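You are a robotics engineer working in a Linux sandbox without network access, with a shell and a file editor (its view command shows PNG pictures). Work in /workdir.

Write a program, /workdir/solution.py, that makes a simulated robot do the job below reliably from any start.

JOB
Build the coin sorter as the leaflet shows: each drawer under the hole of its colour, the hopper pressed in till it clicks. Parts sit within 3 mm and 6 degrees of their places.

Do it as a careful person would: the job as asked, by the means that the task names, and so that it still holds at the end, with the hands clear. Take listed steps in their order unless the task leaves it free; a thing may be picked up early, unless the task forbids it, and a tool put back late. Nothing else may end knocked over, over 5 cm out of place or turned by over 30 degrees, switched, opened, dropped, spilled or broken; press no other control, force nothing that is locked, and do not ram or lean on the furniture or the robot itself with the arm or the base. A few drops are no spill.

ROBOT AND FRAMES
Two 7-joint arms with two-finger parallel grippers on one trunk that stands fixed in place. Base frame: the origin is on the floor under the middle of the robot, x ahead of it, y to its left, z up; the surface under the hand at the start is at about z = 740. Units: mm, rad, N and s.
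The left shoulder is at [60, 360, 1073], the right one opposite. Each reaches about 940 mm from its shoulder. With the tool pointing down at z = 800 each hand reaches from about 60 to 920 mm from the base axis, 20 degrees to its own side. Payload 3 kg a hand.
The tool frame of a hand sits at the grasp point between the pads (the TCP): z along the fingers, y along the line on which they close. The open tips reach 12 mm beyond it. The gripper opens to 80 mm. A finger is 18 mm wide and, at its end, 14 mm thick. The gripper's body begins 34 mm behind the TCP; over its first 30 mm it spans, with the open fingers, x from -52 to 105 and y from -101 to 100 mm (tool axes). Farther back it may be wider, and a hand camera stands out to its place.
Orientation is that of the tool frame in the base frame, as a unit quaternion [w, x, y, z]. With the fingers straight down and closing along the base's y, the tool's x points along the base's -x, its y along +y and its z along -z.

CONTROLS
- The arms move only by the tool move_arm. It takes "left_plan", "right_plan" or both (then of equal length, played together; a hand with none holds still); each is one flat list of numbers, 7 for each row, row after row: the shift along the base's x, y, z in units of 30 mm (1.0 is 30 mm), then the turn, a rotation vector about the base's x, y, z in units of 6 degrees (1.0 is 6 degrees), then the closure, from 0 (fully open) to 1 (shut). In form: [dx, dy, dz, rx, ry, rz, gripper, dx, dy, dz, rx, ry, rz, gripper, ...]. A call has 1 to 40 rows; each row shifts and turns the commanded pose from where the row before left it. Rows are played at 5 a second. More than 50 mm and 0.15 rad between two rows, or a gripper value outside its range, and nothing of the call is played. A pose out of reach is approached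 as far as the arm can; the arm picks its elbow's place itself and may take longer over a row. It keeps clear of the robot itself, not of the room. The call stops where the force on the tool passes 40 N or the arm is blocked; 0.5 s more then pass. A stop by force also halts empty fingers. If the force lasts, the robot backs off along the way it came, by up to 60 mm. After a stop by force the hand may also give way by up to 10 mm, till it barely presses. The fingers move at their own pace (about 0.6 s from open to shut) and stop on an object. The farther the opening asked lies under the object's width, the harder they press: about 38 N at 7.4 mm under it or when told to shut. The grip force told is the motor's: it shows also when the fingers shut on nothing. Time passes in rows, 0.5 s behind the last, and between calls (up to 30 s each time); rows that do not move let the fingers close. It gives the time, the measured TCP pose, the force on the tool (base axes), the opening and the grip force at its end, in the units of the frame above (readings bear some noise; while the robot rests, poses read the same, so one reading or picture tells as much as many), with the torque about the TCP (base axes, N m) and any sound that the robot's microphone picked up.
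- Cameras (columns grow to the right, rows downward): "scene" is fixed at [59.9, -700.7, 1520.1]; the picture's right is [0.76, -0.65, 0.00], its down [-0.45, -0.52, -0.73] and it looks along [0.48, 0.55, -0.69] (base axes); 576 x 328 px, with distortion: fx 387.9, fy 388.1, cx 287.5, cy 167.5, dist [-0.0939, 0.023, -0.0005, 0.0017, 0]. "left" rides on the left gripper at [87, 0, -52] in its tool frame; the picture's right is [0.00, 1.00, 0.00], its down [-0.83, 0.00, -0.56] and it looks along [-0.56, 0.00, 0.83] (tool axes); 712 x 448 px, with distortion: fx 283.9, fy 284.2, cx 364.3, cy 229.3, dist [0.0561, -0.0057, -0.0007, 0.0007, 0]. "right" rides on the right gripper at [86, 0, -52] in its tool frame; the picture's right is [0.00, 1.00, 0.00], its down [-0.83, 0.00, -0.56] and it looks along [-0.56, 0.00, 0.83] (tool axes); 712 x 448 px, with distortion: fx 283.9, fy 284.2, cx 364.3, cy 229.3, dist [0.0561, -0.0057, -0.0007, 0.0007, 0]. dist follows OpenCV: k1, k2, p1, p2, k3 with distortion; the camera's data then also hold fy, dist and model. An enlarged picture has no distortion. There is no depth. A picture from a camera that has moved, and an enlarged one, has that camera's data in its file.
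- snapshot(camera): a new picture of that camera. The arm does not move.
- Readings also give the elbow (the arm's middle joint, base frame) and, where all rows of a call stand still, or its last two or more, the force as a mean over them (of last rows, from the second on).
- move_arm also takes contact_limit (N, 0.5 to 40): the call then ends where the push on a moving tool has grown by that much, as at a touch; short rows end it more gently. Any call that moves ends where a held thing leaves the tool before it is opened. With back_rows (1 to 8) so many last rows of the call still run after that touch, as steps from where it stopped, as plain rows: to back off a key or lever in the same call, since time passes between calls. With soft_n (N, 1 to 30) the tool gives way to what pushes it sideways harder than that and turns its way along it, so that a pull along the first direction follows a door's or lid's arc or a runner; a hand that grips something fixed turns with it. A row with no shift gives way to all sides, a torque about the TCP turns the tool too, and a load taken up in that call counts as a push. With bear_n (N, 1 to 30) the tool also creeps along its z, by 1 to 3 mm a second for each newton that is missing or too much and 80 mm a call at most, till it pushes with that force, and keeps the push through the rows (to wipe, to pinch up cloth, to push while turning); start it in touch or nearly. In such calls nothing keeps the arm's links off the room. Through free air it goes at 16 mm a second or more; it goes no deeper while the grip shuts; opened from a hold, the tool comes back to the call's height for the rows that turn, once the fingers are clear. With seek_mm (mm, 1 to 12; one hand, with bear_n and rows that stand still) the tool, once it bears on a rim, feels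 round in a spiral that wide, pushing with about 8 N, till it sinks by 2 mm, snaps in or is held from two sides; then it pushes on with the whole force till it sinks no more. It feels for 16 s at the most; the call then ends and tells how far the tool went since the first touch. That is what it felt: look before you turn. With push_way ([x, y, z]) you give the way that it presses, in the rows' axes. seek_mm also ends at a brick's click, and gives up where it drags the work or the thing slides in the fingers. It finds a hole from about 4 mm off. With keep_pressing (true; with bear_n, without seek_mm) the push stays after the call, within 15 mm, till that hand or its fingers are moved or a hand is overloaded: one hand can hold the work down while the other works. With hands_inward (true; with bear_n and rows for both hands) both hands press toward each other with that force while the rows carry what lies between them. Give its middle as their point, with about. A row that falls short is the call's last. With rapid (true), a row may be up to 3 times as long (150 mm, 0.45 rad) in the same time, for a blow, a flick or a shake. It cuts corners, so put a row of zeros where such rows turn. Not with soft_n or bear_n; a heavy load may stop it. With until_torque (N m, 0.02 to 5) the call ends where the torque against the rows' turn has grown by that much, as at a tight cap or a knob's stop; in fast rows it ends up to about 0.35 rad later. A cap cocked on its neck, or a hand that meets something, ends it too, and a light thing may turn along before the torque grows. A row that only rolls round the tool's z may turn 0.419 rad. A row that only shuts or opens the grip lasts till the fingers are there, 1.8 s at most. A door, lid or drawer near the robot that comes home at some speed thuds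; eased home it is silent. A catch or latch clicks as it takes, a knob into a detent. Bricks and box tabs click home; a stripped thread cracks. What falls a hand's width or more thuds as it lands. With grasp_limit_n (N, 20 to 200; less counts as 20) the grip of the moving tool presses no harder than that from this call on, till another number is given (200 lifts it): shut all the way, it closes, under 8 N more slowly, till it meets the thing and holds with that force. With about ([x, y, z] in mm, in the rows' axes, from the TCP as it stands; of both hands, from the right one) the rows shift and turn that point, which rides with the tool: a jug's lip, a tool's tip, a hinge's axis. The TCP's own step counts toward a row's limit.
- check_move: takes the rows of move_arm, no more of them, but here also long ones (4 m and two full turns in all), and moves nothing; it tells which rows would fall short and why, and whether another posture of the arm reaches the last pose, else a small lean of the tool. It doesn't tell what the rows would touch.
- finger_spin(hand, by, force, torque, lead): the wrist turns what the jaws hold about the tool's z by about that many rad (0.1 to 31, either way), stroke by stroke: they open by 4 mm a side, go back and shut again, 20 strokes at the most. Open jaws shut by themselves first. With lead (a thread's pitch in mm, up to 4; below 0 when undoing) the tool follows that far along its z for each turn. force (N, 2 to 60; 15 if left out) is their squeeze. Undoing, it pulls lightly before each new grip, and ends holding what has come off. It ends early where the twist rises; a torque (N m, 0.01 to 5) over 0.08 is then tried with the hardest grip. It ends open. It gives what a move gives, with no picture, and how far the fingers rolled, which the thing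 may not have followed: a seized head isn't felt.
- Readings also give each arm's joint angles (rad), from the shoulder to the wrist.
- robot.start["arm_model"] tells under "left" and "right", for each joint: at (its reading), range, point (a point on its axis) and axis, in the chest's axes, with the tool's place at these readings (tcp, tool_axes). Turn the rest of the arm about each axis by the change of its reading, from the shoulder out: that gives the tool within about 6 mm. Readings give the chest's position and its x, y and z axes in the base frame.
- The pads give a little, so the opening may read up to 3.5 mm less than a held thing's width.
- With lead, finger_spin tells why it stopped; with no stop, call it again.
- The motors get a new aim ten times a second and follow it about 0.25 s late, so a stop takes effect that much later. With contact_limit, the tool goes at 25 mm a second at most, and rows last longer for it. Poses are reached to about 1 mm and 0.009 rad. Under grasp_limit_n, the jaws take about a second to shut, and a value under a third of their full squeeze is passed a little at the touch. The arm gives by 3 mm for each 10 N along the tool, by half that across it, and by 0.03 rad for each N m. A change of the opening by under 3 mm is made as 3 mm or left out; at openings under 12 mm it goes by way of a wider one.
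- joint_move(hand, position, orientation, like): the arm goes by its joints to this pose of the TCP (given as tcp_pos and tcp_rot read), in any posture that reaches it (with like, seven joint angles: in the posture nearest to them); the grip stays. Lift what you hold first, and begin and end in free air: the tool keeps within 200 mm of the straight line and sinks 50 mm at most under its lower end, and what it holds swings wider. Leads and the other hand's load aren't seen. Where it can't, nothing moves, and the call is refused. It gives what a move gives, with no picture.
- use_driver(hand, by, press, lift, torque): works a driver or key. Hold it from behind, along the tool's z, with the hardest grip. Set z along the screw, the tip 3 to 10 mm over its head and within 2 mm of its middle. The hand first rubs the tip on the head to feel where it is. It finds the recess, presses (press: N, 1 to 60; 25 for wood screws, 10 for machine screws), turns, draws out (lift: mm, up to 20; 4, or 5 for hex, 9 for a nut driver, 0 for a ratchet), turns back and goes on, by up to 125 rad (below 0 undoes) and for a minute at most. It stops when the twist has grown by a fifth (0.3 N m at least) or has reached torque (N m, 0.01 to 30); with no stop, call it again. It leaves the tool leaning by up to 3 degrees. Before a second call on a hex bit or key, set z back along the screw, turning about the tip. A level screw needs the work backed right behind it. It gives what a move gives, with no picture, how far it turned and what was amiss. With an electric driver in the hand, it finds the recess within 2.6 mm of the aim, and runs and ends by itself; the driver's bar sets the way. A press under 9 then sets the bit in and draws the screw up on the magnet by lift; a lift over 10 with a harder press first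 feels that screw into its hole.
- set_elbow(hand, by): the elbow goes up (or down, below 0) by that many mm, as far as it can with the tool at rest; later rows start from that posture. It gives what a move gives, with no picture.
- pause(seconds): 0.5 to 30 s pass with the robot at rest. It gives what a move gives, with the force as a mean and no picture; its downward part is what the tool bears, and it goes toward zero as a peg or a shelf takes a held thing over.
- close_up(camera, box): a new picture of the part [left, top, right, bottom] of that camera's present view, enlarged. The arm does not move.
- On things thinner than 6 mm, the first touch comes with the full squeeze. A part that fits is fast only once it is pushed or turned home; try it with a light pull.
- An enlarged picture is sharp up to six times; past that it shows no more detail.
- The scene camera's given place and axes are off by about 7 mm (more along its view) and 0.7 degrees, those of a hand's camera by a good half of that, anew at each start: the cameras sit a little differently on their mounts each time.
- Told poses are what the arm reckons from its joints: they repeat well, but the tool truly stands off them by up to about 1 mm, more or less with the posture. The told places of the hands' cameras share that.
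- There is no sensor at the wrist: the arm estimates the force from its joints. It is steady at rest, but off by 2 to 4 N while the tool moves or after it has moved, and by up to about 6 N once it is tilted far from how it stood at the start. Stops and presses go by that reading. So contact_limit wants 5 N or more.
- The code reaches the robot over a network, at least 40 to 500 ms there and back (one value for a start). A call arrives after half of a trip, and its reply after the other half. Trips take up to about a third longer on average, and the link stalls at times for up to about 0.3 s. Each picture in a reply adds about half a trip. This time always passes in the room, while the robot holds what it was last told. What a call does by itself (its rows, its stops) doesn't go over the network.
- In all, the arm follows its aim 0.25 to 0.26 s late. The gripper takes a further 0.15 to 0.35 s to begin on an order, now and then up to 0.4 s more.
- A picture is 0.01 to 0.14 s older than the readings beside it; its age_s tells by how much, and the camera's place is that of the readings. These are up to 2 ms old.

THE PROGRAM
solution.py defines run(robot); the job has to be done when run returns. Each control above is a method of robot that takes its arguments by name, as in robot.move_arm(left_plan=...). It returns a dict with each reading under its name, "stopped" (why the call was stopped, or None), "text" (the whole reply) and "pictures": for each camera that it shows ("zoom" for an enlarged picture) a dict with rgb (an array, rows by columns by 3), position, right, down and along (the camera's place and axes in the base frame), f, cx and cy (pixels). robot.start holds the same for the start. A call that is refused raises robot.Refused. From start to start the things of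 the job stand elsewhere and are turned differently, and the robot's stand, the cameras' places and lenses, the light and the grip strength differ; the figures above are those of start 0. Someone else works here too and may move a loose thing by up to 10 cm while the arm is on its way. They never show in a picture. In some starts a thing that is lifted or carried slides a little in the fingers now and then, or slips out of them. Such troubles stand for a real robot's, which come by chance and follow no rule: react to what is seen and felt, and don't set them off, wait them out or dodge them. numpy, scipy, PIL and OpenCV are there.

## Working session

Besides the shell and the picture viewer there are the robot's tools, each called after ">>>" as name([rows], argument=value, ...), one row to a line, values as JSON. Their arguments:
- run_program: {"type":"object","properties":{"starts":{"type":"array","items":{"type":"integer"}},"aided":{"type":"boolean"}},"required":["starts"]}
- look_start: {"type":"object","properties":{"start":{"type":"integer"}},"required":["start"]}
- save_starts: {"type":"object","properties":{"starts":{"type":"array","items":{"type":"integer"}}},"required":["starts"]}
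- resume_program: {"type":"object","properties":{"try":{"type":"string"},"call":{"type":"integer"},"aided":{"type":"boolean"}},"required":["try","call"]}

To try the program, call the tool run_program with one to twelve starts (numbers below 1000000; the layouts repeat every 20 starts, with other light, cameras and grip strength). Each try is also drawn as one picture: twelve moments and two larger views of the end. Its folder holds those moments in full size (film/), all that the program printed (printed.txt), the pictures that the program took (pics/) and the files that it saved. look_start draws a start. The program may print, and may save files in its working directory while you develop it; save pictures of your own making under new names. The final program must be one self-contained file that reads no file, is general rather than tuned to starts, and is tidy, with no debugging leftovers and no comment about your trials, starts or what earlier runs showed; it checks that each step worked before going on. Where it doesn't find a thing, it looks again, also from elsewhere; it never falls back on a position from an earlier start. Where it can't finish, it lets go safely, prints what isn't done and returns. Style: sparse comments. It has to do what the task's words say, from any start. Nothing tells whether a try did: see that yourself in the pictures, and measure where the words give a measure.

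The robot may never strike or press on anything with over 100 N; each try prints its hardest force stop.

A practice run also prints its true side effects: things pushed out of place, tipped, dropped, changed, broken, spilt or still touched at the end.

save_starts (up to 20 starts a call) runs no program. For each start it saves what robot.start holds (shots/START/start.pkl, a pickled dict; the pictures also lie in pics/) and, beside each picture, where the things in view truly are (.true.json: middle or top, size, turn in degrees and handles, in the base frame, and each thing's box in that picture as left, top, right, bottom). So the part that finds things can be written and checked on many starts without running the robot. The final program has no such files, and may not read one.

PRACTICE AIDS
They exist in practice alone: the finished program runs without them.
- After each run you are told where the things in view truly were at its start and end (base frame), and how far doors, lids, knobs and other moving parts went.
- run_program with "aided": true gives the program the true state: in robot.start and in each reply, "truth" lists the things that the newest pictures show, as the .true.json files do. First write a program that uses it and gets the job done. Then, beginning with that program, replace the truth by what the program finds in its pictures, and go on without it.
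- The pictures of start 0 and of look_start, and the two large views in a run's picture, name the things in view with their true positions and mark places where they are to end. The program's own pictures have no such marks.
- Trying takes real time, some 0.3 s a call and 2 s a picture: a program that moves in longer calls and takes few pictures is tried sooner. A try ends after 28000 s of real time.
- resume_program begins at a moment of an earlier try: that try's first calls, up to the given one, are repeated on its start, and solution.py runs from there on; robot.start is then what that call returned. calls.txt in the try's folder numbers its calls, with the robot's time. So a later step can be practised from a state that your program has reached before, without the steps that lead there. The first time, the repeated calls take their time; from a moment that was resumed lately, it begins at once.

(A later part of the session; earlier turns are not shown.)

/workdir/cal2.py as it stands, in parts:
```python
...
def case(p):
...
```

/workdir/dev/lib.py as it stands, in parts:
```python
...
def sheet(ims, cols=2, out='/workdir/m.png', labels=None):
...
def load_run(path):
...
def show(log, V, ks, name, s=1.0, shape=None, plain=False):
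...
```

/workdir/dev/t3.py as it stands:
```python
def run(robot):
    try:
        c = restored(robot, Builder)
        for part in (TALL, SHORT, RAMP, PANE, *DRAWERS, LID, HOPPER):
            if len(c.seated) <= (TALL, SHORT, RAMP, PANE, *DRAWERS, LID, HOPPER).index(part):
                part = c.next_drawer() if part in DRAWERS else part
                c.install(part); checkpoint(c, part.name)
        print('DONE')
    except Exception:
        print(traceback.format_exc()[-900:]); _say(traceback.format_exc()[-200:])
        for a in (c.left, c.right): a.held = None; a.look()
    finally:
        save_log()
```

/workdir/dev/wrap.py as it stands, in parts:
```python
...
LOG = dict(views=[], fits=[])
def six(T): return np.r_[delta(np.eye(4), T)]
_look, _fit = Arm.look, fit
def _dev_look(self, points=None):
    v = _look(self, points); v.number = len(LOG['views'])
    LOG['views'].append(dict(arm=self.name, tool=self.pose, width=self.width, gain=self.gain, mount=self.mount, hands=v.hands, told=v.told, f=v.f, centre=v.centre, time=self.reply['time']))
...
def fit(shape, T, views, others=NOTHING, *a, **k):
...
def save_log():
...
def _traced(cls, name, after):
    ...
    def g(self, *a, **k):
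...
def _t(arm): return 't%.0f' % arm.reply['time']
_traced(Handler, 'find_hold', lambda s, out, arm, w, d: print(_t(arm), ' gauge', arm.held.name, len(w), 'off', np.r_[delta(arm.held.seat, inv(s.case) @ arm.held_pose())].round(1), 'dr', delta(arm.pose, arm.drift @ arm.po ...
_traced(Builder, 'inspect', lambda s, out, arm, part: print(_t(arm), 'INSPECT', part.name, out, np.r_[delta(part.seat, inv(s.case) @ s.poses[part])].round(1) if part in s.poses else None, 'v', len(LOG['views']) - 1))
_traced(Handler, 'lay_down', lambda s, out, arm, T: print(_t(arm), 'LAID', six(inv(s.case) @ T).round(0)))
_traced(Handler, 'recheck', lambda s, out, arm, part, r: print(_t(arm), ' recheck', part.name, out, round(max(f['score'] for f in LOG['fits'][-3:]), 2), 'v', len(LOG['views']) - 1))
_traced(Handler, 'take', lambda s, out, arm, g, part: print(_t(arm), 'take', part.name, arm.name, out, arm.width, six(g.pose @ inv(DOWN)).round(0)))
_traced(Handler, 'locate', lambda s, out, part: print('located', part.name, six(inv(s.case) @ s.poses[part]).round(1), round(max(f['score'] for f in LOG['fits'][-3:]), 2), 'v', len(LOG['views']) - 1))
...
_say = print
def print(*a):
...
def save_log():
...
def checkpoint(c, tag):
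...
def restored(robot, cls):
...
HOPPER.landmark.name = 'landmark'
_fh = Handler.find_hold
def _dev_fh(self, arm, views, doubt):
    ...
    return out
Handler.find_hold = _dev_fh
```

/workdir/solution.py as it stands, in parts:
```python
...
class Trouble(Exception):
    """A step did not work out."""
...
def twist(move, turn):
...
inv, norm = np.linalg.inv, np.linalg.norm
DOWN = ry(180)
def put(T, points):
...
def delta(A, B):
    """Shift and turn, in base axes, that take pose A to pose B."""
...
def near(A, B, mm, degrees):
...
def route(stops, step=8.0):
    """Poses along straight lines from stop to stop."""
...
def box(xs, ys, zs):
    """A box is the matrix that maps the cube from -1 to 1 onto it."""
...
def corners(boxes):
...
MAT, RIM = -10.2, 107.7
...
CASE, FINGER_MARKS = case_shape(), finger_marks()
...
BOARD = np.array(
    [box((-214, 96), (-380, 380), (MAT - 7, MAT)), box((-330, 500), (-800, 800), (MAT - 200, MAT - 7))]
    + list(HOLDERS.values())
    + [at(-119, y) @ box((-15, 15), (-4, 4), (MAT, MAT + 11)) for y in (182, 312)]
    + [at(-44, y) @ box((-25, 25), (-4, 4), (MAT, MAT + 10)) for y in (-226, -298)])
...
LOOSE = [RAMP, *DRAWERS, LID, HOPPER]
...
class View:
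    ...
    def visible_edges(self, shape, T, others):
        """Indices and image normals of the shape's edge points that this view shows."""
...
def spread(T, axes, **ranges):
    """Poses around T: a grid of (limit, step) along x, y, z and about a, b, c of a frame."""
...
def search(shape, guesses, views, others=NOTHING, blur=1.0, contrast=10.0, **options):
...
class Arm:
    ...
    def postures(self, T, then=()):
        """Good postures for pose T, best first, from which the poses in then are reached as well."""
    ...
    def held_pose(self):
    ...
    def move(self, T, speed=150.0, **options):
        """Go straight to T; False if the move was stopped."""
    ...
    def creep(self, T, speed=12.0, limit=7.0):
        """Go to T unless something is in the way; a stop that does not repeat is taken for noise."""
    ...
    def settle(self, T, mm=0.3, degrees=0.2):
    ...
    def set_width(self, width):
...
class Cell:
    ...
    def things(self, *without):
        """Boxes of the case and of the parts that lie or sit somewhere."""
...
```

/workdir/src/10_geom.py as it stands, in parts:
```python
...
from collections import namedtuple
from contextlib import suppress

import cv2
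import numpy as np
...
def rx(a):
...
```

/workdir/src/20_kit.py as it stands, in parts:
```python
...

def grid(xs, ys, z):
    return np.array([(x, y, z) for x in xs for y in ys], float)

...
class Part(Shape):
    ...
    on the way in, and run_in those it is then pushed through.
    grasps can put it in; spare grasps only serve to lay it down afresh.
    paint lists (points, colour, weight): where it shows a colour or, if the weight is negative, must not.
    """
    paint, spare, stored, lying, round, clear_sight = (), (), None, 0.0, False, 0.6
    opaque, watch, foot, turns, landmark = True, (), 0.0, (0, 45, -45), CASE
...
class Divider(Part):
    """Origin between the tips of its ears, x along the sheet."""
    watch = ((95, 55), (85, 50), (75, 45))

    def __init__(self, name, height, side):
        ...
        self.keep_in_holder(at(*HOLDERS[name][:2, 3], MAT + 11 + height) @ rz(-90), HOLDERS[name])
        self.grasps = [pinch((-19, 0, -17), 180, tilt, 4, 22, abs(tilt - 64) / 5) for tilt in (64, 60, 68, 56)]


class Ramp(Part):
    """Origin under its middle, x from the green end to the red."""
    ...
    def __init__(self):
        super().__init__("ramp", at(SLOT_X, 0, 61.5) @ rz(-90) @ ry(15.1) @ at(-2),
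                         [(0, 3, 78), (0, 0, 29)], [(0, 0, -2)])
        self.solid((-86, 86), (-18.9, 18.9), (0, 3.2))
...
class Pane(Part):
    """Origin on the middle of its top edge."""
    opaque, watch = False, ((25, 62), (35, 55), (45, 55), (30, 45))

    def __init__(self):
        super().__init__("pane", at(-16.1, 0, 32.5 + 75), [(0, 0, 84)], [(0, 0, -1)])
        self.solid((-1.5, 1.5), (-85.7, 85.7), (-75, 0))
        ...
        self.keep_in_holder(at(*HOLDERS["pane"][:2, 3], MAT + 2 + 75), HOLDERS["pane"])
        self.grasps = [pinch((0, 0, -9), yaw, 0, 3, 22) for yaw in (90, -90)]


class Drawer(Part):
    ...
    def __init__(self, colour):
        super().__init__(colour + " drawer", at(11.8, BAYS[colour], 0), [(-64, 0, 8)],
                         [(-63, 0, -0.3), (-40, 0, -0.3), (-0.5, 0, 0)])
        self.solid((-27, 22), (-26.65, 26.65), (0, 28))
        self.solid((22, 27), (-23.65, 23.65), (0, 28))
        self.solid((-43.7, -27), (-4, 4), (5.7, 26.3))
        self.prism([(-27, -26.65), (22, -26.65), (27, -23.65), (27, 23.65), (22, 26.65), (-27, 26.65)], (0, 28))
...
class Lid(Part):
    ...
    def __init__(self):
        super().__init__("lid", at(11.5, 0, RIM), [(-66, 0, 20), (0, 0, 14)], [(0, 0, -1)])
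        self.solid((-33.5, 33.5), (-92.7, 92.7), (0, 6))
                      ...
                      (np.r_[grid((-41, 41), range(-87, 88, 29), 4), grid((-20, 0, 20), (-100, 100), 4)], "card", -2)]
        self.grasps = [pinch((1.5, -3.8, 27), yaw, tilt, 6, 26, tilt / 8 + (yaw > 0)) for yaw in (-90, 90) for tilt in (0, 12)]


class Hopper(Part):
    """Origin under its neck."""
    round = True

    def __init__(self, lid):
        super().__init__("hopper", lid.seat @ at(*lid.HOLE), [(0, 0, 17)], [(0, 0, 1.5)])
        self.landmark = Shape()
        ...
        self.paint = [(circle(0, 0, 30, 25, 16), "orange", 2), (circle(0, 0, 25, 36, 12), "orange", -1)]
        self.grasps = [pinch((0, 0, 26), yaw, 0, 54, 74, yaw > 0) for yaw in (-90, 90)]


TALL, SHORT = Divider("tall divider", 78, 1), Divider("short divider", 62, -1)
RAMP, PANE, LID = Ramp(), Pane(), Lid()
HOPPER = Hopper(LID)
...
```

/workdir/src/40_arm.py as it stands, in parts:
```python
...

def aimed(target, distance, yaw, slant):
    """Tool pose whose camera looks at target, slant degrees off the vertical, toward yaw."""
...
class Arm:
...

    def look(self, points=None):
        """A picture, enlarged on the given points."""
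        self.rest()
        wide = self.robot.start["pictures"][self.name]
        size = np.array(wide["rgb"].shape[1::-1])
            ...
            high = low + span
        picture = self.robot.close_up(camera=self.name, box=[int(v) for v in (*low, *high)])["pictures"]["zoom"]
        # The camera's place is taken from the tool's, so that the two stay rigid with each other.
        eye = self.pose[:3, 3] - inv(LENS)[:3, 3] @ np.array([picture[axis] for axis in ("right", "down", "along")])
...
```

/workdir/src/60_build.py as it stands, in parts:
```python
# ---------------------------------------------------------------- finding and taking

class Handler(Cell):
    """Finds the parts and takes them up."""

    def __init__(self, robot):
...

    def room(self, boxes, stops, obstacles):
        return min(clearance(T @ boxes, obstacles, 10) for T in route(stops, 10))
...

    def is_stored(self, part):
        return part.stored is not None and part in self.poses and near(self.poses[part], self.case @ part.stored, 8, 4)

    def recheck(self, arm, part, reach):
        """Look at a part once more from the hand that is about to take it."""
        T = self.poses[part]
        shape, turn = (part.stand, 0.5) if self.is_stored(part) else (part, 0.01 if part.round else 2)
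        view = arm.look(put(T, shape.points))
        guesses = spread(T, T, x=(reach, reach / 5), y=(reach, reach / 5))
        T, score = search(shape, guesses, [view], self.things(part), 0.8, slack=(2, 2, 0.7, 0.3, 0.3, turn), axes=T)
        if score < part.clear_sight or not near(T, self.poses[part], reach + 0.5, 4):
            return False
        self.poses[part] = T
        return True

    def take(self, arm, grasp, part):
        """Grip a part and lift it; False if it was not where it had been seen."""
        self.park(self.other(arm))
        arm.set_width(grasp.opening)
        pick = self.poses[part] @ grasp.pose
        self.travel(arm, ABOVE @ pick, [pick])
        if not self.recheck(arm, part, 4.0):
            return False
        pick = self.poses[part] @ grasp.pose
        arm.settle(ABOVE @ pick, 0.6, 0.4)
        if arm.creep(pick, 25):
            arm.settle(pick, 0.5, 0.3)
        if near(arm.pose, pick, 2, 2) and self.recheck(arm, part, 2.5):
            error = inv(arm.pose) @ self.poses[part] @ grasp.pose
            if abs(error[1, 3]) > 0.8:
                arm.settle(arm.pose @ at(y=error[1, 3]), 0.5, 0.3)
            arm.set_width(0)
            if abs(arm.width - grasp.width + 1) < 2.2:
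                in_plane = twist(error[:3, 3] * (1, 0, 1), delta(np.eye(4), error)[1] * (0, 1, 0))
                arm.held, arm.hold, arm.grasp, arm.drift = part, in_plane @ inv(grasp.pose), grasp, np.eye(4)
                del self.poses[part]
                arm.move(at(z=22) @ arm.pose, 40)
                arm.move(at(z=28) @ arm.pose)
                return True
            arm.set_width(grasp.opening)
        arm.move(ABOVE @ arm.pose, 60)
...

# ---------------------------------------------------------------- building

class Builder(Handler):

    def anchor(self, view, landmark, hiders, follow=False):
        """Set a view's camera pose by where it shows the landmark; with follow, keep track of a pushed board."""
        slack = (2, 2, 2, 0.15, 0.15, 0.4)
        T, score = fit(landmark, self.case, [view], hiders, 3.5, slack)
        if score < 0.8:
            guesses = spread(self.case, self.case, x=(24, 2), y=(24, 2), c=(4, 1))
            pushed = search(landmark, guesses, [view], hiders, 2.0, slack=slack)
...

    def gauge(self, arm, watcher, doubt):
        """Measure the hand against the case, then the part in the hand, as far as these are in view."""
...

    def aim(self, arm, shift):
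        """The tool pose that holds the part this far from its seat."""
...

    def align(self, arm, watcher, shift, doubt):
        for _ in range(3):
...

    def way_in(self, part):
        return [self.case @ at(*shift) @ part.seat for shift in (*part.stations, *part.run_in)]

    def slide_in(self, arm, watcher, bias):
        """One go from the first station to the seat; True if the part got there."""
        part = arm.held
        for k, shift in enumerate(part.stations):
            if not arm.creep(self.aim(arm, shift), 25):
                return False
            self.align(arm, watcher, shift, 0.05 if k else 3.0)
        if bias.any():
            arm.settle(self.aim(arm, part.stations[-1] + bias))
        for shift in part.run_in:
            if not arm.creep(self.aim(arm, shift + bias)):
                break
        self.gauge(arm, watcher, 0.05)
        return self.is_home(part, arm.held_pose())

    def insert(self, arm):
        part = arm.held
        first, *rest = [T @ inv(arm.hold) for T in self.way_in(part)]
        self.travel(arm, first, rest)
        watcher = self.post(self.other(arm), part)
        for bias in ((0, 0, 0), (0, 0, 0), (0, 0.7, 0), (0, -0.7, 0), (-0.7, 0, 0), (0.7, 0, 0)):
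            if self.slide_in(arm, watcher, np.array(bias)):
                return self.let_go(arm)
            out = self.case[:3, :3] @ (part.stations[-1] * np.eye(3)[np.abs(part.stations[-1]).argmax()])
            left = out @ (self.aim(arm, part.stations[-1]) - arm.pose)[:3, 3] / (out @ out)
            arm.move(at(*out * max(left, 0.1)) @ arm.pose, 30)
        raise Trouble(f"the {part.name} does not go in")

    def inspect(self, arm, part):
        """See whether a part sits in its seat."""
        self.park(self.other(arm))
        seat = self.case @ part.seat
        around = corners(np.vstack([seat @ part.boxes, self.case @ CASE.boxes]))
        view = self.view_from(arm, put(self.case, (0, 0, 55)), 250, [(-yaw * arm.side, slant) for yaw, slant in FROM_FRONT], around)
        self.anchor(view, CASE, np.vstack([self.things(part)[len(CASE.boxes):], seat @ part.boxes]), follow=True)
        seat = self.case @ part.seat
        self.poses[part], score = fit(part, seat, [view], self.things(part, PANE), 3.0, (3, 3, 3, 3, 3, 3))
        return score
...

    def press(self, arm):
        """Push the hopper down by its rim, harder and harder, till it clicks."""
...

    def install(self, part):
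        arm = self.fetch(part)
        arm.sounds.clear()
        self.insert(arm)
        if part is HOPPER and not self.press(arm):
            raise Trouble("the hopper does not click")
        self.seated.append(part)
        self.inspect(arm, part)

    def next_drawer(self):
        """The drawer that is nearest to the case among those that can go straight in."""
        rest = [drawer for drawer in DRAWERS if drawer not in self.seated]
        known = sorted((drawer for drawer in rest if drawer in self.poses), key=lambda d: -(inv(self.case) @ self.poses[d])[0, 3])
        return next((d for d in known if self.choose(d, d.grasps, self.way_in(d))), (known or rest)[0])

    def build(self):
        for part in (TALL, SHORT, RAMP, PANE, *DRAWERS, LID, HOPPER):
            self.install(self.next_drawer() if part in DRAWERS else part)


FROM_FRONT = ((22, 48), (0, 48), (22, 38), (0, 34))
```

```bash
cd /workdir && python3 tab.py | grep -E 'ramp|lid' | cut -c1-110 | awk 'NR%2==1{printf "%s ", $0} NR%2==0{print}' | sed -e 's/  */ /g' | cut -c1-200; cat > /tmp/a.py <<'E'
exec(open('/workdir/dev/lib.py').read())
log,V=load_run('runs/024_start6')
sheet(show(log,V,[33,34],'ramp'),2)
E
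python3 /tmp/a.py
```

```text
 coin ramp [459.0, 195.0, 760.0] [172.0, 38.0, 15.0] 169.0 19 [747.0, 774.0] {} sorter lid [554.0, -411.0, 782.0] [186.0, 67.0, 62.0] -90.0 0 [751.0, 813.0] {}
 coin ramp [594.0, 147.0, 762.0] [172.0, 38.0, 15.0] -16.0 7 [744.0, 781.0] {} sorter lid [704.0, -311.0, 782.0] [186.0, 67.0, 62.0] -90.0 0 [751.0, 813.0] {}
 coin ramp [567.0, 277.0, 754.0] [172.0, 38.0, 15.0] -61.0 0 [747.0, 762.0] {} sorter lid [604.0, -311.0, 782.0] [186.0, 67.0, 62.0] -90.0 0 [751.0, 813.0] {}
 coin ramp [622.0, 212.0, 754.0] [172.0, 38.0, 15.0] -26.0 0 [747.0, 762.0] {} sorter lid [668.0, -294.0, 782.0] [186.0, 67.0, 62.0] -99.0 0 [751.0, 813.0] {}
 coin ramp [635.0, 215.0, 754.0] [172.0, 38.0, 15.0] 110.0 0 [747.0, 762.0] {} sorter lid [628.0, -354.0, 782.0] [186.0, 67.0, 62.0] -102.0 0 [751.0, 813.0] {}
 coin ramp [342.0, 157.0, 754.0] [172.0, 38.0, 15.0] 80.0 0 [747.0, 762.0] {} sorter lid [503.0, -361.0, 782.0] [186.0, 67.0, 62.0] -90.0 0 [751.0, 813.0] {}
 coin ramp [665.0, 150.0, 760.0] [172.0, 38.0, 15.0] 93.0 16 [747.0, 772.0] {} sorter lid [751.0, -382.0, 780.0] [186.0, 67.0, 62.0] 80.0 6 [746.0, 815.0] {}
 coin ramp [585.0, 95.0, 760.0] [172.0, 38.0, 15.0] -34.0 5 [746.0, 773.0] {} sorter lid [585.0, -444.0, 776.0] [186.0, 67.0, 62.0] 9.0 4 [739.0, 813.0] {}
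 coin ramp [652.0, 293.0, 754.0] [172.0, 38.0, 15.0] -104.0 0 [747.0, 762.0] {} sorter lid [604.0, -261.0, 782.0] [186.0, 67.0, 62.0] -90.0 0 [751.0, 813.0] {}
 coin ramp [448.0, 248.0, 759.0] [172.0, 38.0, 15.0] 5.0 15 [747.0, 772.0] {} sorter lid [520.0, -289.0, 782.0] [186.0, 67.0, 62.0] 89.0 0 [751.0, 813.0] {}
 coin ramp [533.0, 283.0, 754.0] [172.0, 38.0, 15.0] -92.0 0 [747.0, 762.0] {} sorter lid [653.0, -311.0, 782.0] [186.0, 67.0, 62.0] -90.0 0 [751.0, 813.0] {}
 coin ramp [517.0, 209.0, 763.0] [172.0, 38.0, 15.0] 92.0 6 [747.0, 779.0] {} sorter lid [614.0, -280.0, 782.0] [186.0, 67.0, 62.0] 94.0 0 [751.0, 813.0] {}
 coin ramp [398.0, 193.0, 762.0] [172.0, 38.0, 15.0] -141.0 6 [747.0, 777.0] {} sorter lid [503.0, -361.0, 782.0] [186.0, 67.0, 62.0] -90.0 0 [751.0, 813.0] {}
 coin ramp [545.0, 204.0, 760.0] [172.0, 38.0, 15.0] -98.0 9 [740.0, 780.0] {} sorter lid [592.0, -396.0, 782.0] [186.0, 67.0, 62.0] 87.0 0 [751.0, 813.0] {}
 coin ramp [674.0, 247.0, 754.0] [172.0, 38.0, 15.0] 64.0 0 [747.0, 762.0] {} sorter lid [586.0, -329.0, 781.0] [186.0, 67.0, 62.0] -6.0 5 [746.0, 816.0] {}
 coin ramp [483.0, 193.0, 760.0] [172.0, 38.0, 15.0] -4.0 15 [746.0, 774.0] {} sorter lid [604.0, -411.0, 782.0] [186.0, 67.0, 62.0] -90.0 0 [751.0, 813.0] {}
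 coin ramp [529.0, 104.0, 754.0] [172.0, 38.0, 15.0] -19.0 0 [747.0, 762.0] {} sorter lid [554.0, -411.0, 782.0] [186.0, 67.0, 62.0] -90.0 0 [751.0, 813.0] {}
 coin ramp [602.0, 177.0, 754.0] [172.0, 38.0, 15.0] 2.0 0 [747.0, 762.0] {} sorter lid [704.0, -361.0, 782.0] [186.0, 67.0, 62.0] -90.0 0 [751.0, 813.0] {}
 coin ramp [438.0, 182.0, 761.0] [172.0, 38.0, 15.0] 9.0 7 [743.0, 780.0] {} sorter lid [551.0, -281.0, 782.0] [186.0, 67.0, 62.0] 75.0 0 [751.0, 813.0] {}
 coin ramp [538.0, 331.0, 759.0] [172.0, 38.0, 15.0] 109.0 16 [747.0, 772.0] {} sorter lid [653.0, -261.0, 782.0] [186.0, 67.0, 62.0] -90.0 0 [751.0, 813.0] {}
```

View /workdir/m.png

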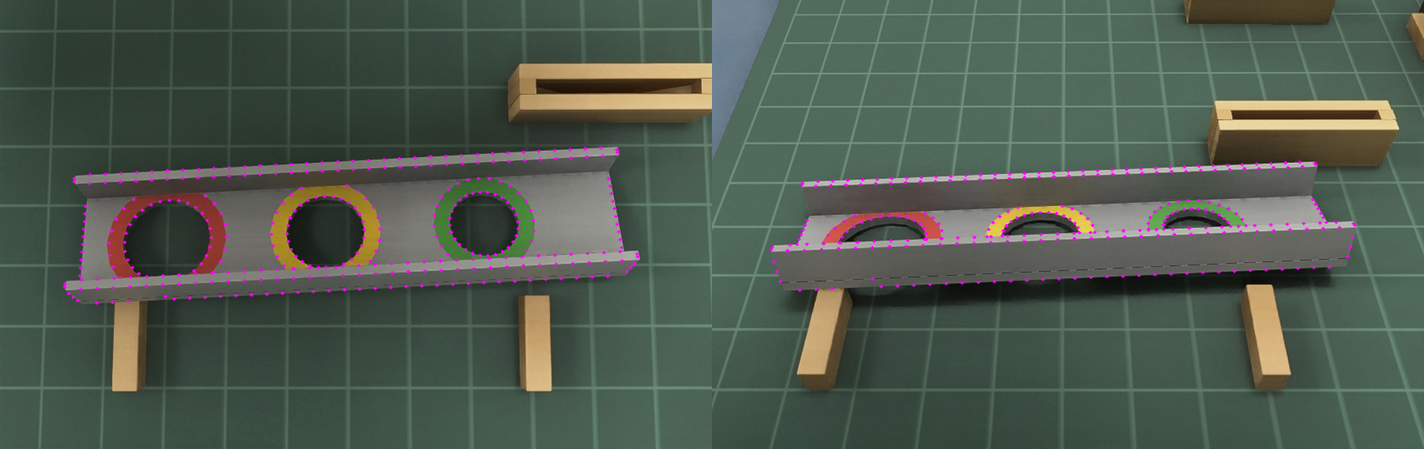

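```bash
cd /workdir && cp -r src src_v1 && python3 - <<'E'
import re
def sub(f, a, b, n=1):
    s = open(f).read(); assert s.count(a) >= 1, (f, a); open(f, 'w').write(s.replace(a, b) if n == 0 else s.replace(a, b, n))
G, K, Vv, A, C, B = ['src/%s.py' % n for n in ('10_geom', '20_kit', '30_vision', '40_arm', '50_cell', '60_build')]
sub(G, "from contextlib import suppress\n", "from contextlib import suppress\nfrom functools import cache\n")
sub(K, '''    grasps can put it in; spare grasps only serve to lay it down afresh.
''', '''    grasps can put it in; sites lists (points, axis, width) where it can be pinched at all.
    twins are the turns that leave it as it is.
''')
sub(K, "paint, spare, stored, lying, round, clear_sight = (), (), None, 0.0, False, 0.6",
       "paint, stored, lying, round, twins, contrast = (), None, 0.0, False, (np.eye(4),), 10.0")
sub(K, '''def grid(xs, ys, z):
    return np.array([(x, y, z) for x in xs for y in ys], float)''', '''def grid(xs, ys, *zs):
    return np.array(list(itertools.product(xs, ys, zs)), float)''')
sub(K, "    watch = ((95, 55), (85, 50), (75, 45))\n", "    watch, twins = ((95, 55), (85, 50), (75, 45)), (np.eye(4), rz(180))\n")
sub(K, "for tilt in (64, 60, 68, 56)]\n", """for tilt in (64, 60, 68, 56)]
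        self.sites = [(grid((-17, 0, 17), (0,), -17, -height / 2, 8 - height), 1, 4),
                      (grid((0,), (0,), -20, -height / 2, 10 - height), 0, 51)]
""")
sub(K, "[(0, 3, 78), (0, 0, 29)]", "[(0, 3, 96), (0, 0, 29)]")
s = open(K).read()
s = re.sub(r"        self.spare = \[pinch\(\(x, 0, 15.*?\]\n\n\n", """        xs = range(-72, 73, 18)
        self.sites = [(grid(xs, (0,), 4, 10), 1, 37.8), (grid(xs, (-17.45, 17.45), 11), 1, 2.9),
                      (grid(xs, (-16, 16), 7.5), 2, 15), (grid((-78, 80), (0,), 1.6), 2, 3.2)]


""", s, flags=re.S)
s = re.sub(r"        sides = \[\(\(x, 0, 22\).*?\]\n\n\n", """        self.sites = [(grid((-15, 0, 12), (0,), 7, 21), 1, 53.3), (grid((0,), (-16, 16), 7, 21), 0, 54),
                      (grid((-8, 8), (-25.1, 25.1), 22), 1, 3.1), (grid((25.5,), (0,), 22), 0, 3.1),
                      (grid((-39,), (0,), 12, 20), 1, 8), (grid((-10, 10), (-23, 23), 14), 2, 28)]


""", s, flags=re.S)
open(K, 'w').write(s)
sub(K, '''    opaque, watch = False, ((25, 62), (35, 55), (45, 55), (30, 45))
''', '''    opaque, contrast, watch = False, 6.0, ((25, 62), (35, 55), (45, 55), (30, 45))
    twins = [at(z=-37.5) @ turn @ at(z=37.5) for turn in (np.eye(4), rx(180), ry(180), rz(180))]
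''')
sub(K, "[(0, 0, 84)]", "[(0, 0, 104)]")
sub(K, "        self.grasps = [pinch((0, 0, -9), yaw, 0, 3, 22) for yaw in (90, -90)]\n", """        self.grasps = [pinch((0, 0, -11), yaw, 0, 3, 22) for yaw in (90, -90)]
        self.sites = [(grid((0,), range(-76, 77, 38), -9, -66), 0, 3), (grid((0,), range(-66, 67, 22), -37.5), 2, 75)]
""")
sub(K, "[(-64, 0, 8)]", "[(-66, 0, 22)]")
sub(K, """        self.solid((-27, 22), (-26.65, 26.65), (0, 28))
        self.solid((22, 27), (-23.65, 23.65), (0, 28))
""", """        self.solid((-27, 27), (-23.65, 23.65), (0, 3))
        for side in (1, -1):
            self.solid((-27, 22), (side * 23.55, side * 26.65), (0, 28))
            self.solid((side * 23.9, side * 27), (-23.65, 23.65), (0, 28))
""")
sub(K, "[(-66, 0, 20), (0, 0, 14)]", "[(-66, 0, 26), (0, 0, 14)]")
sub(K, "for yaw in (-90, 90) for tilt in (0, 12)]\n", """for yaw in (-90, 90) for tilt in (0, 12)]
        self.sites = [(grid((1.5,), (-3.8,), 27), 0, 6), (grid((0,), range(-75, 76, 25), 3), 0, 67),
                      (np.r_[grid((-26, 26), (-75, -40, 0, 35), 3), grid((0,), (-85, 85), 3)], 2, 6)]
""")
sub(K, "    round = True\n", "    round, twins = True, [rz(turn) for turn in range(0, 360, 30)]\n")
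sub(K, "[(0, 0, 17)]", "[(0, 0, 26)]")
sub(K, "for yaw in (-90, 90)]\n\n\nTALL", """for yaw in (-90, 90)]
        self.sites = [([(0, 0, 26)], 1, 54), ([(0, 0, 2)], 1, 31)]


TALL""")
sub(A, '''def aimed(''', '''@cache
def all_grasps(part):
    """Every way to pinch a part, the deep ones near its middle cheapest."""
    grasps = []
    for points, axis, width in part.sites:
        opening = min(80, width + 16)
        for point, turn, flip, back in itertools.product(points, range(0, 360, 15), (0, 180), (0, 6, 10.6)):
            pose = at(*point) @ (rz(90), np.eye(4), rx(90))[axis] @ ry(turn) @ rz(flip) @ at(z=-back)
            if clearance(pose @ hand_boxes(opening), part.boxes, 5) > 2:
                grasps.append(Grasp(pose, width, opening, back / 2 + norm(point - part.points.mean(0)) / 15))
    return grasps


def aimed(''')
sub(A, '''    def look(self, points=None):
        """A picture, enlarged on the given points."""
        self.rest()
        wide''', '''    def frame(self, points):
        """The part of the camera's picture that holds the points."""
        wide''')
sub(A, '''        picture = self.robot.close_up(camera=self.name, box=[int(v) for v in (*low, *high)])["pictures"]["zoom"]
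''', '''        return [int(v) for v in (*low, *high)]

    def look(self, points=None, frame=None):
        self.rest()
        picture = self.robot.close_up(camera=self.name, box=frame or self.frame(points))["pictures"]["zoom"]
''')
sub('dev/wrap.py', "def _dev_look(self, points=None):\n    v = _look(self, points)", "def _dev_look(self, points=None, frame=None):\n    v = _look(self, points, frame)")
E
cat > /tmp/a.py <<'E'
exec(open('/workdir/dev/lib.py').read())
for p in (TALL,SHORT,PANE,RAMP,DRAWERS[0],LID,HOPPER):
    t=time.time(); g=all_grasps(p); print(p.name,len(g),round(time.time()-t,2), {w:sum(x.width==w for x in g) for w in {x.width for x in g}})
E
python3 /tmp/a.py
```

```text
tall divider 952 0.24 {51: 330, 4: 622}
short divider 1084 0.24 {51: 364, 4: 720}
pane 1044 0.32 {75: 588, 3: 456}
ramp 2584 1.28 {2.9: 168, 3.2: 36, 37.8: 1408, 15: 972}
green drawer 1338 0.47 {3.1: 146, 8: 72, 53.3: 644, 54: 176, 28: 300}
lid 919 0.35 {67: 426, 6: 493}
hopper 188 0.07 {54: 144, 31: 44}
```

```bash
cd /workdir && python3 - <<'E'
s = open('src/60_build.py').read()
head = s[:s.index("    def room(self, boxes, stops, obstacles):")]
head = head.replace('''# ---------------------------------------------------------------- finding and taking

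class Handler(Cell):
    """Finds the parts and takes them up."""
''', '''# ---------------------------------------------------------------- finding the parts

FROM_ABOVE = ((0, 5), (0, 18), (30, 18), (-30, 18), (0, 30))
FROM_ASIDE = ((0, 38), (40, 38), (-40, 38), (90, 34), (-90, 34), (0, 24))


class Finder(Cell):
''')
head += '''    def is_stored(self, part):
        return part.stored is not None and part in self.poses and near(self.poses[part], self.case @ part.stored, 8, 4)

    def recheck(self, arm, part, reach):
        """Look at a part once more from the hand that is about to take it."""
        T, other = self.poses[part], self.other(arm)
        shape, turn = (part.stand, 0.5) if self.is_stored(part) else (part, 0.01 if part.round else 2)
        view = arm.look(put(T, shape.points))
        view.hands = np.vstack([view.hands, other.pose @ hand_boxes(other.width)])
        guesses = spread(T, T, x=(reach, reach / 5), y=(reach, reach / 5))
        T, score = search(shape, guesses, [view], self.things(part), 0.8, part.contrast,
                          slack=(2, 2, 0.7, 0.3, 0.3, turn), axes=T)
        if score < 0.6 or not near(T, self.poses[part], reach + 0.5, 4):
            return False
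        self.poses[part] = T
        return True

    def find_hold(self, arm, views, doubt):
        """Measure the part in the hand, where it can only slide in the plane of the pads."""
        part, tool, others = arm.held, arm.drift @ arm.pose, self.things()
        pads = np.array([tool @ box((-9, 9), (-arm.width / 2 - 1, arm.width / 2 + 1), (-8, 12))])

        def shown(T):
            return sum(len(view.visible_edges(part, T, others)[0]) for view in views)

        T, score = fit(part, tool @ arm.hold, views, others, min(2.0, 3 * doubt),
                       (doubt, 0.03, doubt, 0.02, doubt, 0.02), tool, part.contrast)
        expected = shown(T)
        for reach, turns, enough, lead in ((9, (0,), 0.95, 0.08), (33, range(-84, 85, 14), 0.68, 0.15)):
            bar = max(0.62, score + lead)
            for turn in turns if score < enough else ():
                guesses = spread(tool @ ry(turn) @ arm.hold, tool, x=(reach, 1.5), z=(reach, 1.5), b=(8, 2))
                slid, merit = search(part, guesses, views, others, 1.5, part.contrast,
                                     slack=(3, 0.03, 3, 0.02, 3, 0.02), axes=tool)
                merit *= min(1, shown(slid) / (0.7 * expected + 1))
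                if merit > bar and clearance(slid @ part.boxes, pads) < 0 and clearance(slid @ part.boxes, others) > -2:
                    T, score, bar = slid, merit, merit
        if score < 0.45:
            raise Trouble(f"the {part.name} cannot be made out in the hand")
        arm.hold = inv(tool) @ T
        return score


'''
open('src/60_find.py', 'w').write(head)
open('src/70_handle.py', 'w').write('''# ---------------------------------------------------------------- taking and laying down

ABOVE = at(z=50)
Pick = namedtuple("Pick", "cost pose grasp away snug")


def room(boxes, stops, obstacles):
    return min(clearance(T @ boxes, obstacles, 10) for T in route(stops, 10))


def handovers(part, hold, opening, grasps):
    """Picks, in the frame of a hand that holds a part, by which the other hand can take it."""
    holder, picks = hand_boxes(opening), []
    for grasp, twin in itertools.product(grasps, part.twins):
        tool, hand = hold @ twin @ grasp.pose, hand_boxes(grasp.opening)
        if tool[2, 2] < 0.35 and (gap := clearance(tool @ hand, holder, 25)) > 7:
            picks.append(Pick(grasp.cost - gap / 3, hold @ twin, grasp, None, False))
    return sorted(picks, key=lambda pick: pick.cost)


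class Handler(Finder):

    def picks(self, part, grasps, margin):
        """The ways to take a part from where it is, cheapest first."""
        obstacles, picks = self.obstacles(part), []
        for grasp, twin in itertools.product(grasps, part.twins):
            T = self.poses[part] @ twin
            tool = T @ grasp.pose
            if tool[2, 2] < 0 and (gap := clearance(tool @ hand_boxes(grasp.opening), obstacles, 7)) > margin:
                picks.append(Pick(grasp.cost - gap, T, grasp, None, gap < 1.5))
        return sorted(picks, key=lambda pick: pick.cost)

    def way_out(self, part, pick):
        """A shift along which the hand can come in and the part can go out, or None."""
        tool, hand, obstacles = pick.pose @ pick.grasp.pose, hand_boxes(pick.grasp.opening), self.obstacles(part)
        solid = np.vstack([obstacles, pick.pose @ part.boxes])
        for away in (ABOVE, at(*tool[:3, 2] * -50), at(*self.case[:3, :3] @ (-50, 0, 3))):
            if all(room(boxes, [T, away @ T], others) > min(clearance(T @ boxes, others) - 1, least)
                   for boxes, T, others, least in ((hand, tool, solid, 2), (part.boxes, pick.pose, obstacles, -1))):
                return away
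        return None

    def fits(self, arm, part, grasp, way):
        """Whether an arm can bring a part, held by this grasp, through the poses in way."""
        tools = [T @ grasp.pose for T in way]
        return (room(hand_boxes(grasp.width + 12), tools, self.obstacles(part)) > 1.5
                and bool(arm.postures(tools[0], tools[1:])))

    def choose(self, part, picks, way=()):
        """The best arm and pick to take a part and bring it through the poses in way, or None."""
        if len(way):
            obstacles, ranked = self.obstacles(part), []
            for pick in picks:
                hand = pick.grasp.pose @ hand_boxes(pick.grasp.width + 12)
                if clearance(way[-1] @ hand, obstacles, 3) > 1.5 and (gap := room(hand, way, obstacles)) > 1.5:
                    ranked.append(pick._replace(cost=pick.cost + norm(delta(pick.pose, way[0])[1]) / 200 - min(gap, 5)))
                if len(ranked) == 60:
                    break
            picks = sorted(ranked, key=lambda pick: pick.cost)
        for pick in picks[:16]:
            tool, away = pick.pose @ pick.grasp.pose, self.way_out(part, pick)
            for arm in self.arms_for(tool[:3, 3]) if away is not None else ():
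                if arm.postures(away @ tool, [tool]) and (not len(way) or self.fits(arm, part, pick.grasp, way)):
                    return arm, pick._replace(away=away)
        return None

    def grip(self, arm, part, pick):
        """Close the fingers on a part; False if it was not where it had been seen."""
        grasp, self.poses[part] = pick.grasp, pick.pose
        arm.set_width(grasp.opening)
        self.travel(arm, pick.away @ pick.pose @ grasp.pose, [pick.pose @ grasp.pose])
        if not self.recheck(arm, part, 4.0):
            return False
        tool = self.poses[part] @ grasp.pose
        arm.settle(pick.away @ tool, 0.6, 0.4)
        if arm.creep(tool, 25) and not pick.snug:
            arm.settle(tool, 0.5, 0.3)
        if near(arm.pose, tool, 2.5, 2) and self.recheck(arm, part, 2.5):
            error = inv(arm.pose) @ self.poses[part] @ grasp.pose
            if abs(error[1, 3]) > 0.8:
                arm.move(arm.pose @ at(y=error[1, 3]), 20)
            if pick.snug:
                arm.move(arm.pose @ at(z=1.5), 10)
            arm.set_width(0)
            if abs(arm.width - grasp.width + 1) < 2.2:
                in_plane = twist(error[:3, 3] * (1, 0, 1), delta(np.eye(4), error)[1] * (0, 1, 0))
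                arm.held, arm.hold, arm.grasp, arm.drift = part, in_plane @ inv(grasp.pose), grasp, np.eye(4)
                del self.poses[part]
                return True
            arm.set_width(grasp.opening)
        arm.move(pick.away @ arm.pose, 60)
        return False

    def take(self, part, arm, pick):
        self.park(self.other(arm))
        if not self.grip(arm, part, pick):
            return False
        out = pick.away @ arm.pose
        arm.move(at(*pick.away[:3, 3] * 0.45) @ arm.pose, 40)
        arm.move(out)
        return True

    def meeting(self, giver, pick):
        """Where above the mat the giver's tool should be for a handover, or None."""
        taker, relative, options = self.other(giver), pick.pose @ pick.grasp.pose, []
        across = Rotation.align_vectors([(0, -giver.side, 0)], [(0, 0, 1) - relative[:3, 2]])[0].as_rotvec(degrees=True)
        for pitch, yaw, height in itertools.product(range(0, 360, 30), (0, 25, -25), (150, 220)):
            T = at(*put(self.case, (-130, 0, height))) @ rz(yaw) @ ry(pitch) @ twist((0, 0, 0), across)
            if max(T[2, 2], (T @ relative)[2, 2], -T[0, 2] - 0.3, -(T @ relative)[0, 2] - 0.3) < 0.15:
                options.append((height / 60 + abs(yaw) / 50, T))
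        best, obstacles = (np.inf, None), self.obstacles()
        for cost, T in options:
            mine, theirs = giver.postures(T, [T @ at(z=-70)]), taker.postures(T @ relative @ at(z=-80), [T @ relative])
            if mine and theirs and cost + mine[0][0] + theirs[0][0] < best[0]:
                if all(self.arm_is_clear(arm, found[0][1][None], obstacles, 30) for arm, found in ((giver, mine), (taker, theirs))):
                    best = cost + mine[0][0] + theirs[0][0], T
        return best[1]

    def hand_over(self, giver, picks):
        """Pass the held part to the other hand by one of the picks; False if none can be used."""
        part, taker = giver.held, self.other(giver)
        for pick in itertools.islice(picks, 6):
            T, twin = self.meeting(giver, pick), inv(giver.hold) @ pick.pose
            if T is None:
                continue
            self.park(taker)
            self.travel(giver, T, [T @ at(z=-70)])
            giver.drift = np.eye(4)
            self.gauge_hold(giver)
            pose = giver.held_pose() @ twin
            try:
                taken = self.grip(taker, part, pick._replace(pose=pose, away=at(*(pose @ pick.grasp.pose)[:3, 2] * -80)))
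            finally:
                self.poses.pop(part, None)
            if taken:
                giver.held = None
                giver.set_width(giver.grasp.opening)
                giver.move(giver.pose @ at(z=-70), 80)
                self.park(giver)
                return True
            giver.rest()
        return False

    def gauge_hold(self, arm):
        view = arm.look(corners(arm.held_pose() @ arm.held.boxes))
        if arm.held in LOOSE or arm.grasp.width > 10:
            self.find_hold(arm, [view], 2.0)

    def regrasp(self, arm, way):
        """Pass the held part from hand to hand until one holds it so that it can go this way."""
        part = arm.held
        for _ in range(3):
            taker = self.other(arm)
            good = [grasp for grasp in part.grasps if self.fits(taker, part, grasp, way)]
            if self.hand_over(arm, handovers(part, arm.hold, arm.grasp.opening, good)):
                return taker
            onward = (pick for pick in handovers(part, arm.hold, arm.grasp.opening, all_grasps(part))
                      if handovers(part, inv(pick.grasp.pose), pick.grasp.opening, part.grasps))
            if not self.hand_over(arm, onward):
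                break
            arm = taker
        raise Trouble(f"the {part.name} could not be taken the right way round")

    def let_go(self, arm):
        part = arm.held
        self.poses[part], arm.held = arm.held_pose(), None
        arm.set_width(arm.grasp.width + 12)
        arm.move(at(z=60) @ arm.pose, 60)

    def free_spots(self, part):
        """Poses on the mat, nearest first, where a part lies clear and can be taken up again."""
        reserved = self.case @ box((-150, 0), (-115, 115), (MAT, 100))
        obstacles = np.vstack([self.things(part), self.case @ BOARD[2:]])
        here = inv(self.case) @ self.poses.get(part, self.case)
        places = sorted(grid(range(-185, -40, 24), range(-336, 337, 24), MAT + part.foot), key=lambda p: norm(p - here[:3, 3]))
        for place in places:
            for turn in part.turns:
                T = self.case @ at(*place) @ rz(turn)
                on_mat = np.abs(put(inv(self.case @ BOARD[0]), corners(T @ part.boxes))[:, :2]).max() < 1
                hand = T @ part.grasps[0].pose @ hand_boxes(part.grasps[0].opening)
                if on_mat and clearance(T @ part.boxes, np.vstack([obstacles, [reserved]])) > 14 and clearance(hand, obstacles) > 8:
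                    yield T

    def lay_down(self, arm, T):
        self.travel(arm, ABOVE @ T @ inv(arm.hold), [T @ inv(arm.hold)])
        arm.drift = np.eye(4)
        with suppress(Trouble):
            self.gauge_hold(arm)
        arm.move(at(z=25) @ T @ inv(arm.hold), 60)
        arm.creep(T @ inv(arm.hold))
        self.let_go(arm)

    def restage(self, part):
        """Lay a loose part down afresh, upright and in nobody's way; False if one hand cannot."""
        picks = self.picks(part, all_grasps(part), 2.0)
        for T in itertools.islice(self.free_spots(part), 0, 48, 4):
            if plan := self.choose(part, picks, [ABOVE @ T, T]):
                if self.take(part, *plan):
                    self.lay_down(plan[0], T)
                return True
        return False

    def unload(self, arm):
        """Put down what a hand holds: in its holder, on a free spot, or else on what is below it."""
        part = arm.held
        for T in itertools.islice(self.free_spots(part), 0, 48, 4) if part in LOOSE else [self.case @ part.stored]:
            if self.fits(arm, part, arm.grasp._replace(pose=inv(arm.hold)), [ABOVE @ T, T]):
                with suppress(Trouble):
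                    return self.lay_down(arm, T)
        arm.creep(at(z=self.case[2, 3] + MAT - corners(arm.pose @ arm.bulk())[:, 2].min()) @ arm.pose, 25)
        self.let_go(arm)


''')
open('src/80_build.py', 'w').write('''# ---------------------------------------------------------------- building

FROM_FRONT = ((22, 48), (0, 48), (22, 38), (0, 34))
BIASES = np.array(((0, 0, 0), (0, 0, 0), (0, 0.7, 0), (0, -0.7, 0), (-0.7, 0, 0), (0.7, 0, 0)))
Watch = namedtuple("Watch", "arm frame backdrop")


class Builder(Handler):

''' + s[s.index("    def anchor("):s.index("    def gauge(")] + '''    def gauge(self, arm, watch, doubt):
        """Measure the hand against the case, then the part in the hand, as far as these are in view."""
        part, hand = arm.held, arm.pose @ hand_boxes(arm.width)
        landmark, boxes = part.landmark, arm.held_pose() @ part.boxes
        hiders = np.vstack([self.things(LID)[len(CASE.boxes):], boxes])
        views = [arm.look(np.r_[corners(boxes), put(self.case, landmark.points)])]
        if len(views[0].visible_edges(landmark, self.case, hiders)[0]) > 40:
            self.anchor(views[0], landmark, hiders, follow=True)
            arm.drift = views[0].pose @ inv(views[0].told @ arm.mount)
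        views[0].place(arm.drift @ views[0].told @ arm.mount)
        if watch:
            views.insert(0, watch.arm.look(frame=watch.frame))
            views[0].hands = np.vstack([views[0].hands, hand])
            self.anchor(views[0], landmark, hiders)
            views[0].rgb -= watch.backdrop
        if len(views[0].visible_edges(part, arm.held_pose(), self.things())[0]) > 30:
            self.find_hold(arm, views, doubt)

''' + s[s.index("    def aim("):s.index("    def align(")] + '''    def way_in(self, part):
        return [self.case @ at(*shift) @ part.seat for shift in (*part.stations, *part.run_in)]

    def post(self, watcher, part):
        """Put the free hand where its camera will see the part go in, and note what is behind."""
        first = self.way_in(part)[0]
        for distance, (yaw, slant) in itertools.product((300, 360), part.watch):
            with suppress(Trouble):
                self.travel(watcher, aimed(put(at(z=-12) @ first, part.points.mean(0)), distance, -yaw * watcher.side, slant))
                frame = watcher.frame(np.r_[corners(first @ part.boxes), put(self.case, CASE.points)])
                return Watch(watcher, frame, watcher.look(frame=frame).rgb)
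        return None

    def line_up(self, arm, watch):
        """Bring the part to its first station; False if it has slid so that it cannot go in."""
        part, way = arm.held, self.way_in(arm.held)
        for _ in range(5):
            if not near(arm.pose, self.aim(arm, part.stations[0]), 8, 5):
                if not self.fits(arm, part, arm.grasp._replace(pose=inv(arm.hold)), way):
                    return False
                self.travel(arm, self.aim(arm, part.stations[0]), [T @ inv(arm.hold) for T in way[1:]])
            arm.settle(self.aim(arm, part.stations[0]), 1.0, 0.5)
            self.gauge(arm, watch, 3.0)
            if near(arm.pose, self.aim(arm, part.stations[0]), 3, 1.5):
                arm.settle(self.aim(arm, part.stations[0]))
                return True
        raise Trouble(f"the {part.name} cannot be lined up")

    def slide_in(self, arm, watch, bias):
        """One go from the first station to the seat; True if the part got there."""
        part = arm.held
        for shift in part.stations[1:]:
            arrived = arm.creep(self.aim(arm, shift), 25)
            self.gauge(arm, watch, 0.05)
            if not arrived or not near(arm.pose, self.aim(arm, shift), 6, 4):
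                return False
            arm.settle(self.aim(arm, shift))
        if bias.any():
            arm.settle(self.aim(arm, part.stations[-1] + bias))
        for shift in part.run_in:
            if not arm.creep(self.aim(arm, shift + bias)):
                break
        self.gauge(arm, watch, 0.05)
        return self.is_home(part, arm.held_pose())

    def insert(self, arm):
        """Put the held part in its seat and let go; False if it has to be taken anew."""
        part = arm.held
        watch = self.post(self.other(arm), part)
        for bias in BIASES:
            if not self.line_up(arm, watch):
                return False
            start = arm.pose
            if self.slide_in(arm, watch, bias):
                self.let_go(arm)
                return True
            out = self.case[:3, np.abs(part.stations[-1]).argmax()]
            arm.move(at(*out * (out @ (start - arm.pose)[:3, 3])) @ arm.pose, 35)
            arm.move(start, 60)
        raise Trouble(f"the {part.name} does not go in")

    def inspect(self, arm, part):
        """Whether a part shows in its seat."""
        self.park(self.other(arm))
        views = []
        for side in (-arm.side, arm.side):
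            seat = self.case @ part.seat
            views.append(self.view_from(arm, put(self.case, (0, 0, 55)), 250, [(yaw * side, slant) for yaw, slant in FROM_FRONT],
                                        corners(np.vstack([seat @ part.boxes, self.case @ CASE.boxes]))))
            self.anchor(views[-1], CASE, np.vstack([self.things(part)[len(CASE.boxes):], seat @ part.boxes]), follow=True)
            seat = self.case @ part.seat
            T, score = fit(part, seat, views, self.things(part, PANE), 3.0, (1, 1, 1, 1, 1, 1), contrast=part.contrast)
            if score > 0.6 and self.is_home(part, T):
                self.poses[part] = seat
                return True
        self.poses.pop(part, None)
        return False

    def in_the_way(self, part):
        """A loose part that lies where this one or the hand must pass."""
        bulk = np.vstack([part.boxes, part.grasps[0].pose @ hand_boxes(part.grasps[0].width + 12)])
        for other in self.lying():
            if other is not part and room(bulk, self.way_in(part), self.poses[other] @ other.boxes) < 3:
                return other
        return None

    def direct(self, part):
        """An arm and a pick that bring a part from where it is straight to its seat, or None."""
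        return None if self.in_the_way(part) else self.choose(part, self.picks(part, part.grasps, 2.5), self.way_in(part))

    def fetch(self, part):
        """Get a part into a hand, held so that it can go in."""
        for _ in range(8):
            if other := self.in_the_way(part):
                self.locate(other)
                if self.in_the_way(part) is other and not self.restage(other):
                    raise Trouble(f"the {other.name} lies in the way")
                continue
            if not self.is_stored(part):
                self.locate(part)
            if plan := self.direct(part):
                if self.take(part, *plan):
                    return plan[0]
            elif part not in LOOSE or not self.restage(part):
                plan = self.choose(part, self.picks(part, all_grasps(part), 0.2))
                if plan is None:
                    raise Trouble(f"the {part.name} cannot be got at")
                if self.take(part, *plan):
                    return self.regrasp(plan[0], self.way_in(part))
        raise Trouble(f"the {part.name} could not be taken")

''' + s[s.index("    def press("):s.index("    def install(")] + '''    def install(self, part):
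        arm = self.fetch(part)
        arm.sounds.clear()
        for _ in range(3):
            if self.insert(arm):
                break
            arm = self.regrasp(arm, self.way_in(part))
        else:
            raise Trouble(f"the {part.name} keeps sliding in the hand")
        if part is HOPPER and not self.press(arm):
            raise Trouble("the hopper does not click")
        if not self.inspect(arm, part):
            raise Trouble(f"the {part.name} is not in its seat")
        self.seated.append(part)

    def next_drawer(self):
        """The drawer that is nearest to the case among those that can go straight in."""
        rest = [drawer for drawer in DRAWERS if drawer not in self.seated]
        known = sorted((drawer for drawer in rest if drawer in self.poses), key=lambda d: -(inv(self.case) @ self.poses[d])[0, 3])
        return next((drawer for drawer in known if self.direct(drawer)), (known or rest)[0])
''')
import os; os.remove('src/60_build.py')
w = open('dev/wrap.py').read()
w = w.replace("_traced(Handler, 'find_hold'", "_traced(Finder, 'find_hold'").replace("_fh = Handler.find_hold", "_fh = Finder.find_hold").replace("Handler.find_hold = _dev_fh", "Finder.find_hold = _dev_fh")
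w = w.replace("lambda s, out, arm, g, part: print(_t(arm), 'take', part.name, arm.name, out, arm.width, six(g.pose @ inv(DOWN)).round(0)))", "lambda s, out, arm, part, p: print(_t(arm), 'grip', part.name, arm.name, out, arm.width, six(p.grasp.pose @ inv(DOWN)).round(0), p.away[:3, 3].round(0), 'snug' * bool(p.snug)))").replace("_traced(Handler, 'take'", "_traced(Handler, 'grip'")
w = w.replace("np.r_[delta(part.seat, inv(s.case) @ s.poses[part])].round(1) if part in s.poses else None, 'v'", "round(LOG['fits'][-1]['score'], 2), np.r_[delta(part.seat, inv(s.case) @ LOG['fits'][-1]['T'])].round(1), 'v'")
w += '''_traced(Handler, 'hand_over', lambda s, out, arm, p: print(_t(arm), 'HANDOVER from', arm.name, out))
def snaps(c, point, tag):
    for a in (c.left, c.right): a.held = None
    arm = c.arms_for(point)[0]; arm.set_width(80); c.park(c.other(arm))
    for dist, dirs in ((300, FROM_ABOVE), (240, FROM_ASIDE), (240, FROM_ASIDE[2:])):
        with suppress(Trouble):
            v = c.view_from(arm, point, dist, dirs)
            LOG.setdefault('snaps', []).append(dict(tag=tag, view=v.number, case=c.case, poses={p.name: T for p, T in c.poses.items()}, truth=arm.reply.get('truth')))
'''
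open('dev/wrap.py', 'w').write(w)
open('dev/t3.py', 'w').write('''def run(robot):
    try:
        c = restored(robot, Builder)
        for part in (TALL, SHORT, RAMP, PANE, *DRAWERS, LID, HOPPER):
            if len(c.seated) <= (TALL, SHORT, RAMP, PANE, *DRAWERS, LID, HOPPER).index(part):
                part = c.next_drawer() if part in DRAWERS else part
                c.install(part); checkpoint(c, part.name)
        print('DONE')
    except Slipped as e:
        a = e.args[0]; p = a.held_pose()[:3, 3]; print(_t(a), 'DROP', a.held.name, put(inv(c.case), p)); _say('DROP')
        a.held = None; a.move(at(z=40) @ a.pose); snaps(c, np.r_[p[:2], 760], 'drop')
    except Exception:
        print(traceback.format_exc()[-900:]); _say(traceback.format_exc()[-200:])
        for a in (c.left, c.right): a.held = None; a.look()
    finally:
        save_log()
''')
E
sed -i 's/INSPECT|!|False/DROP|HANDOVER|INSPECT|!|False/' sm; ./mk dev/t3.py && python3 -m pyflakes solution.py 2>/dev/null | head
```

```text
(no output)
```

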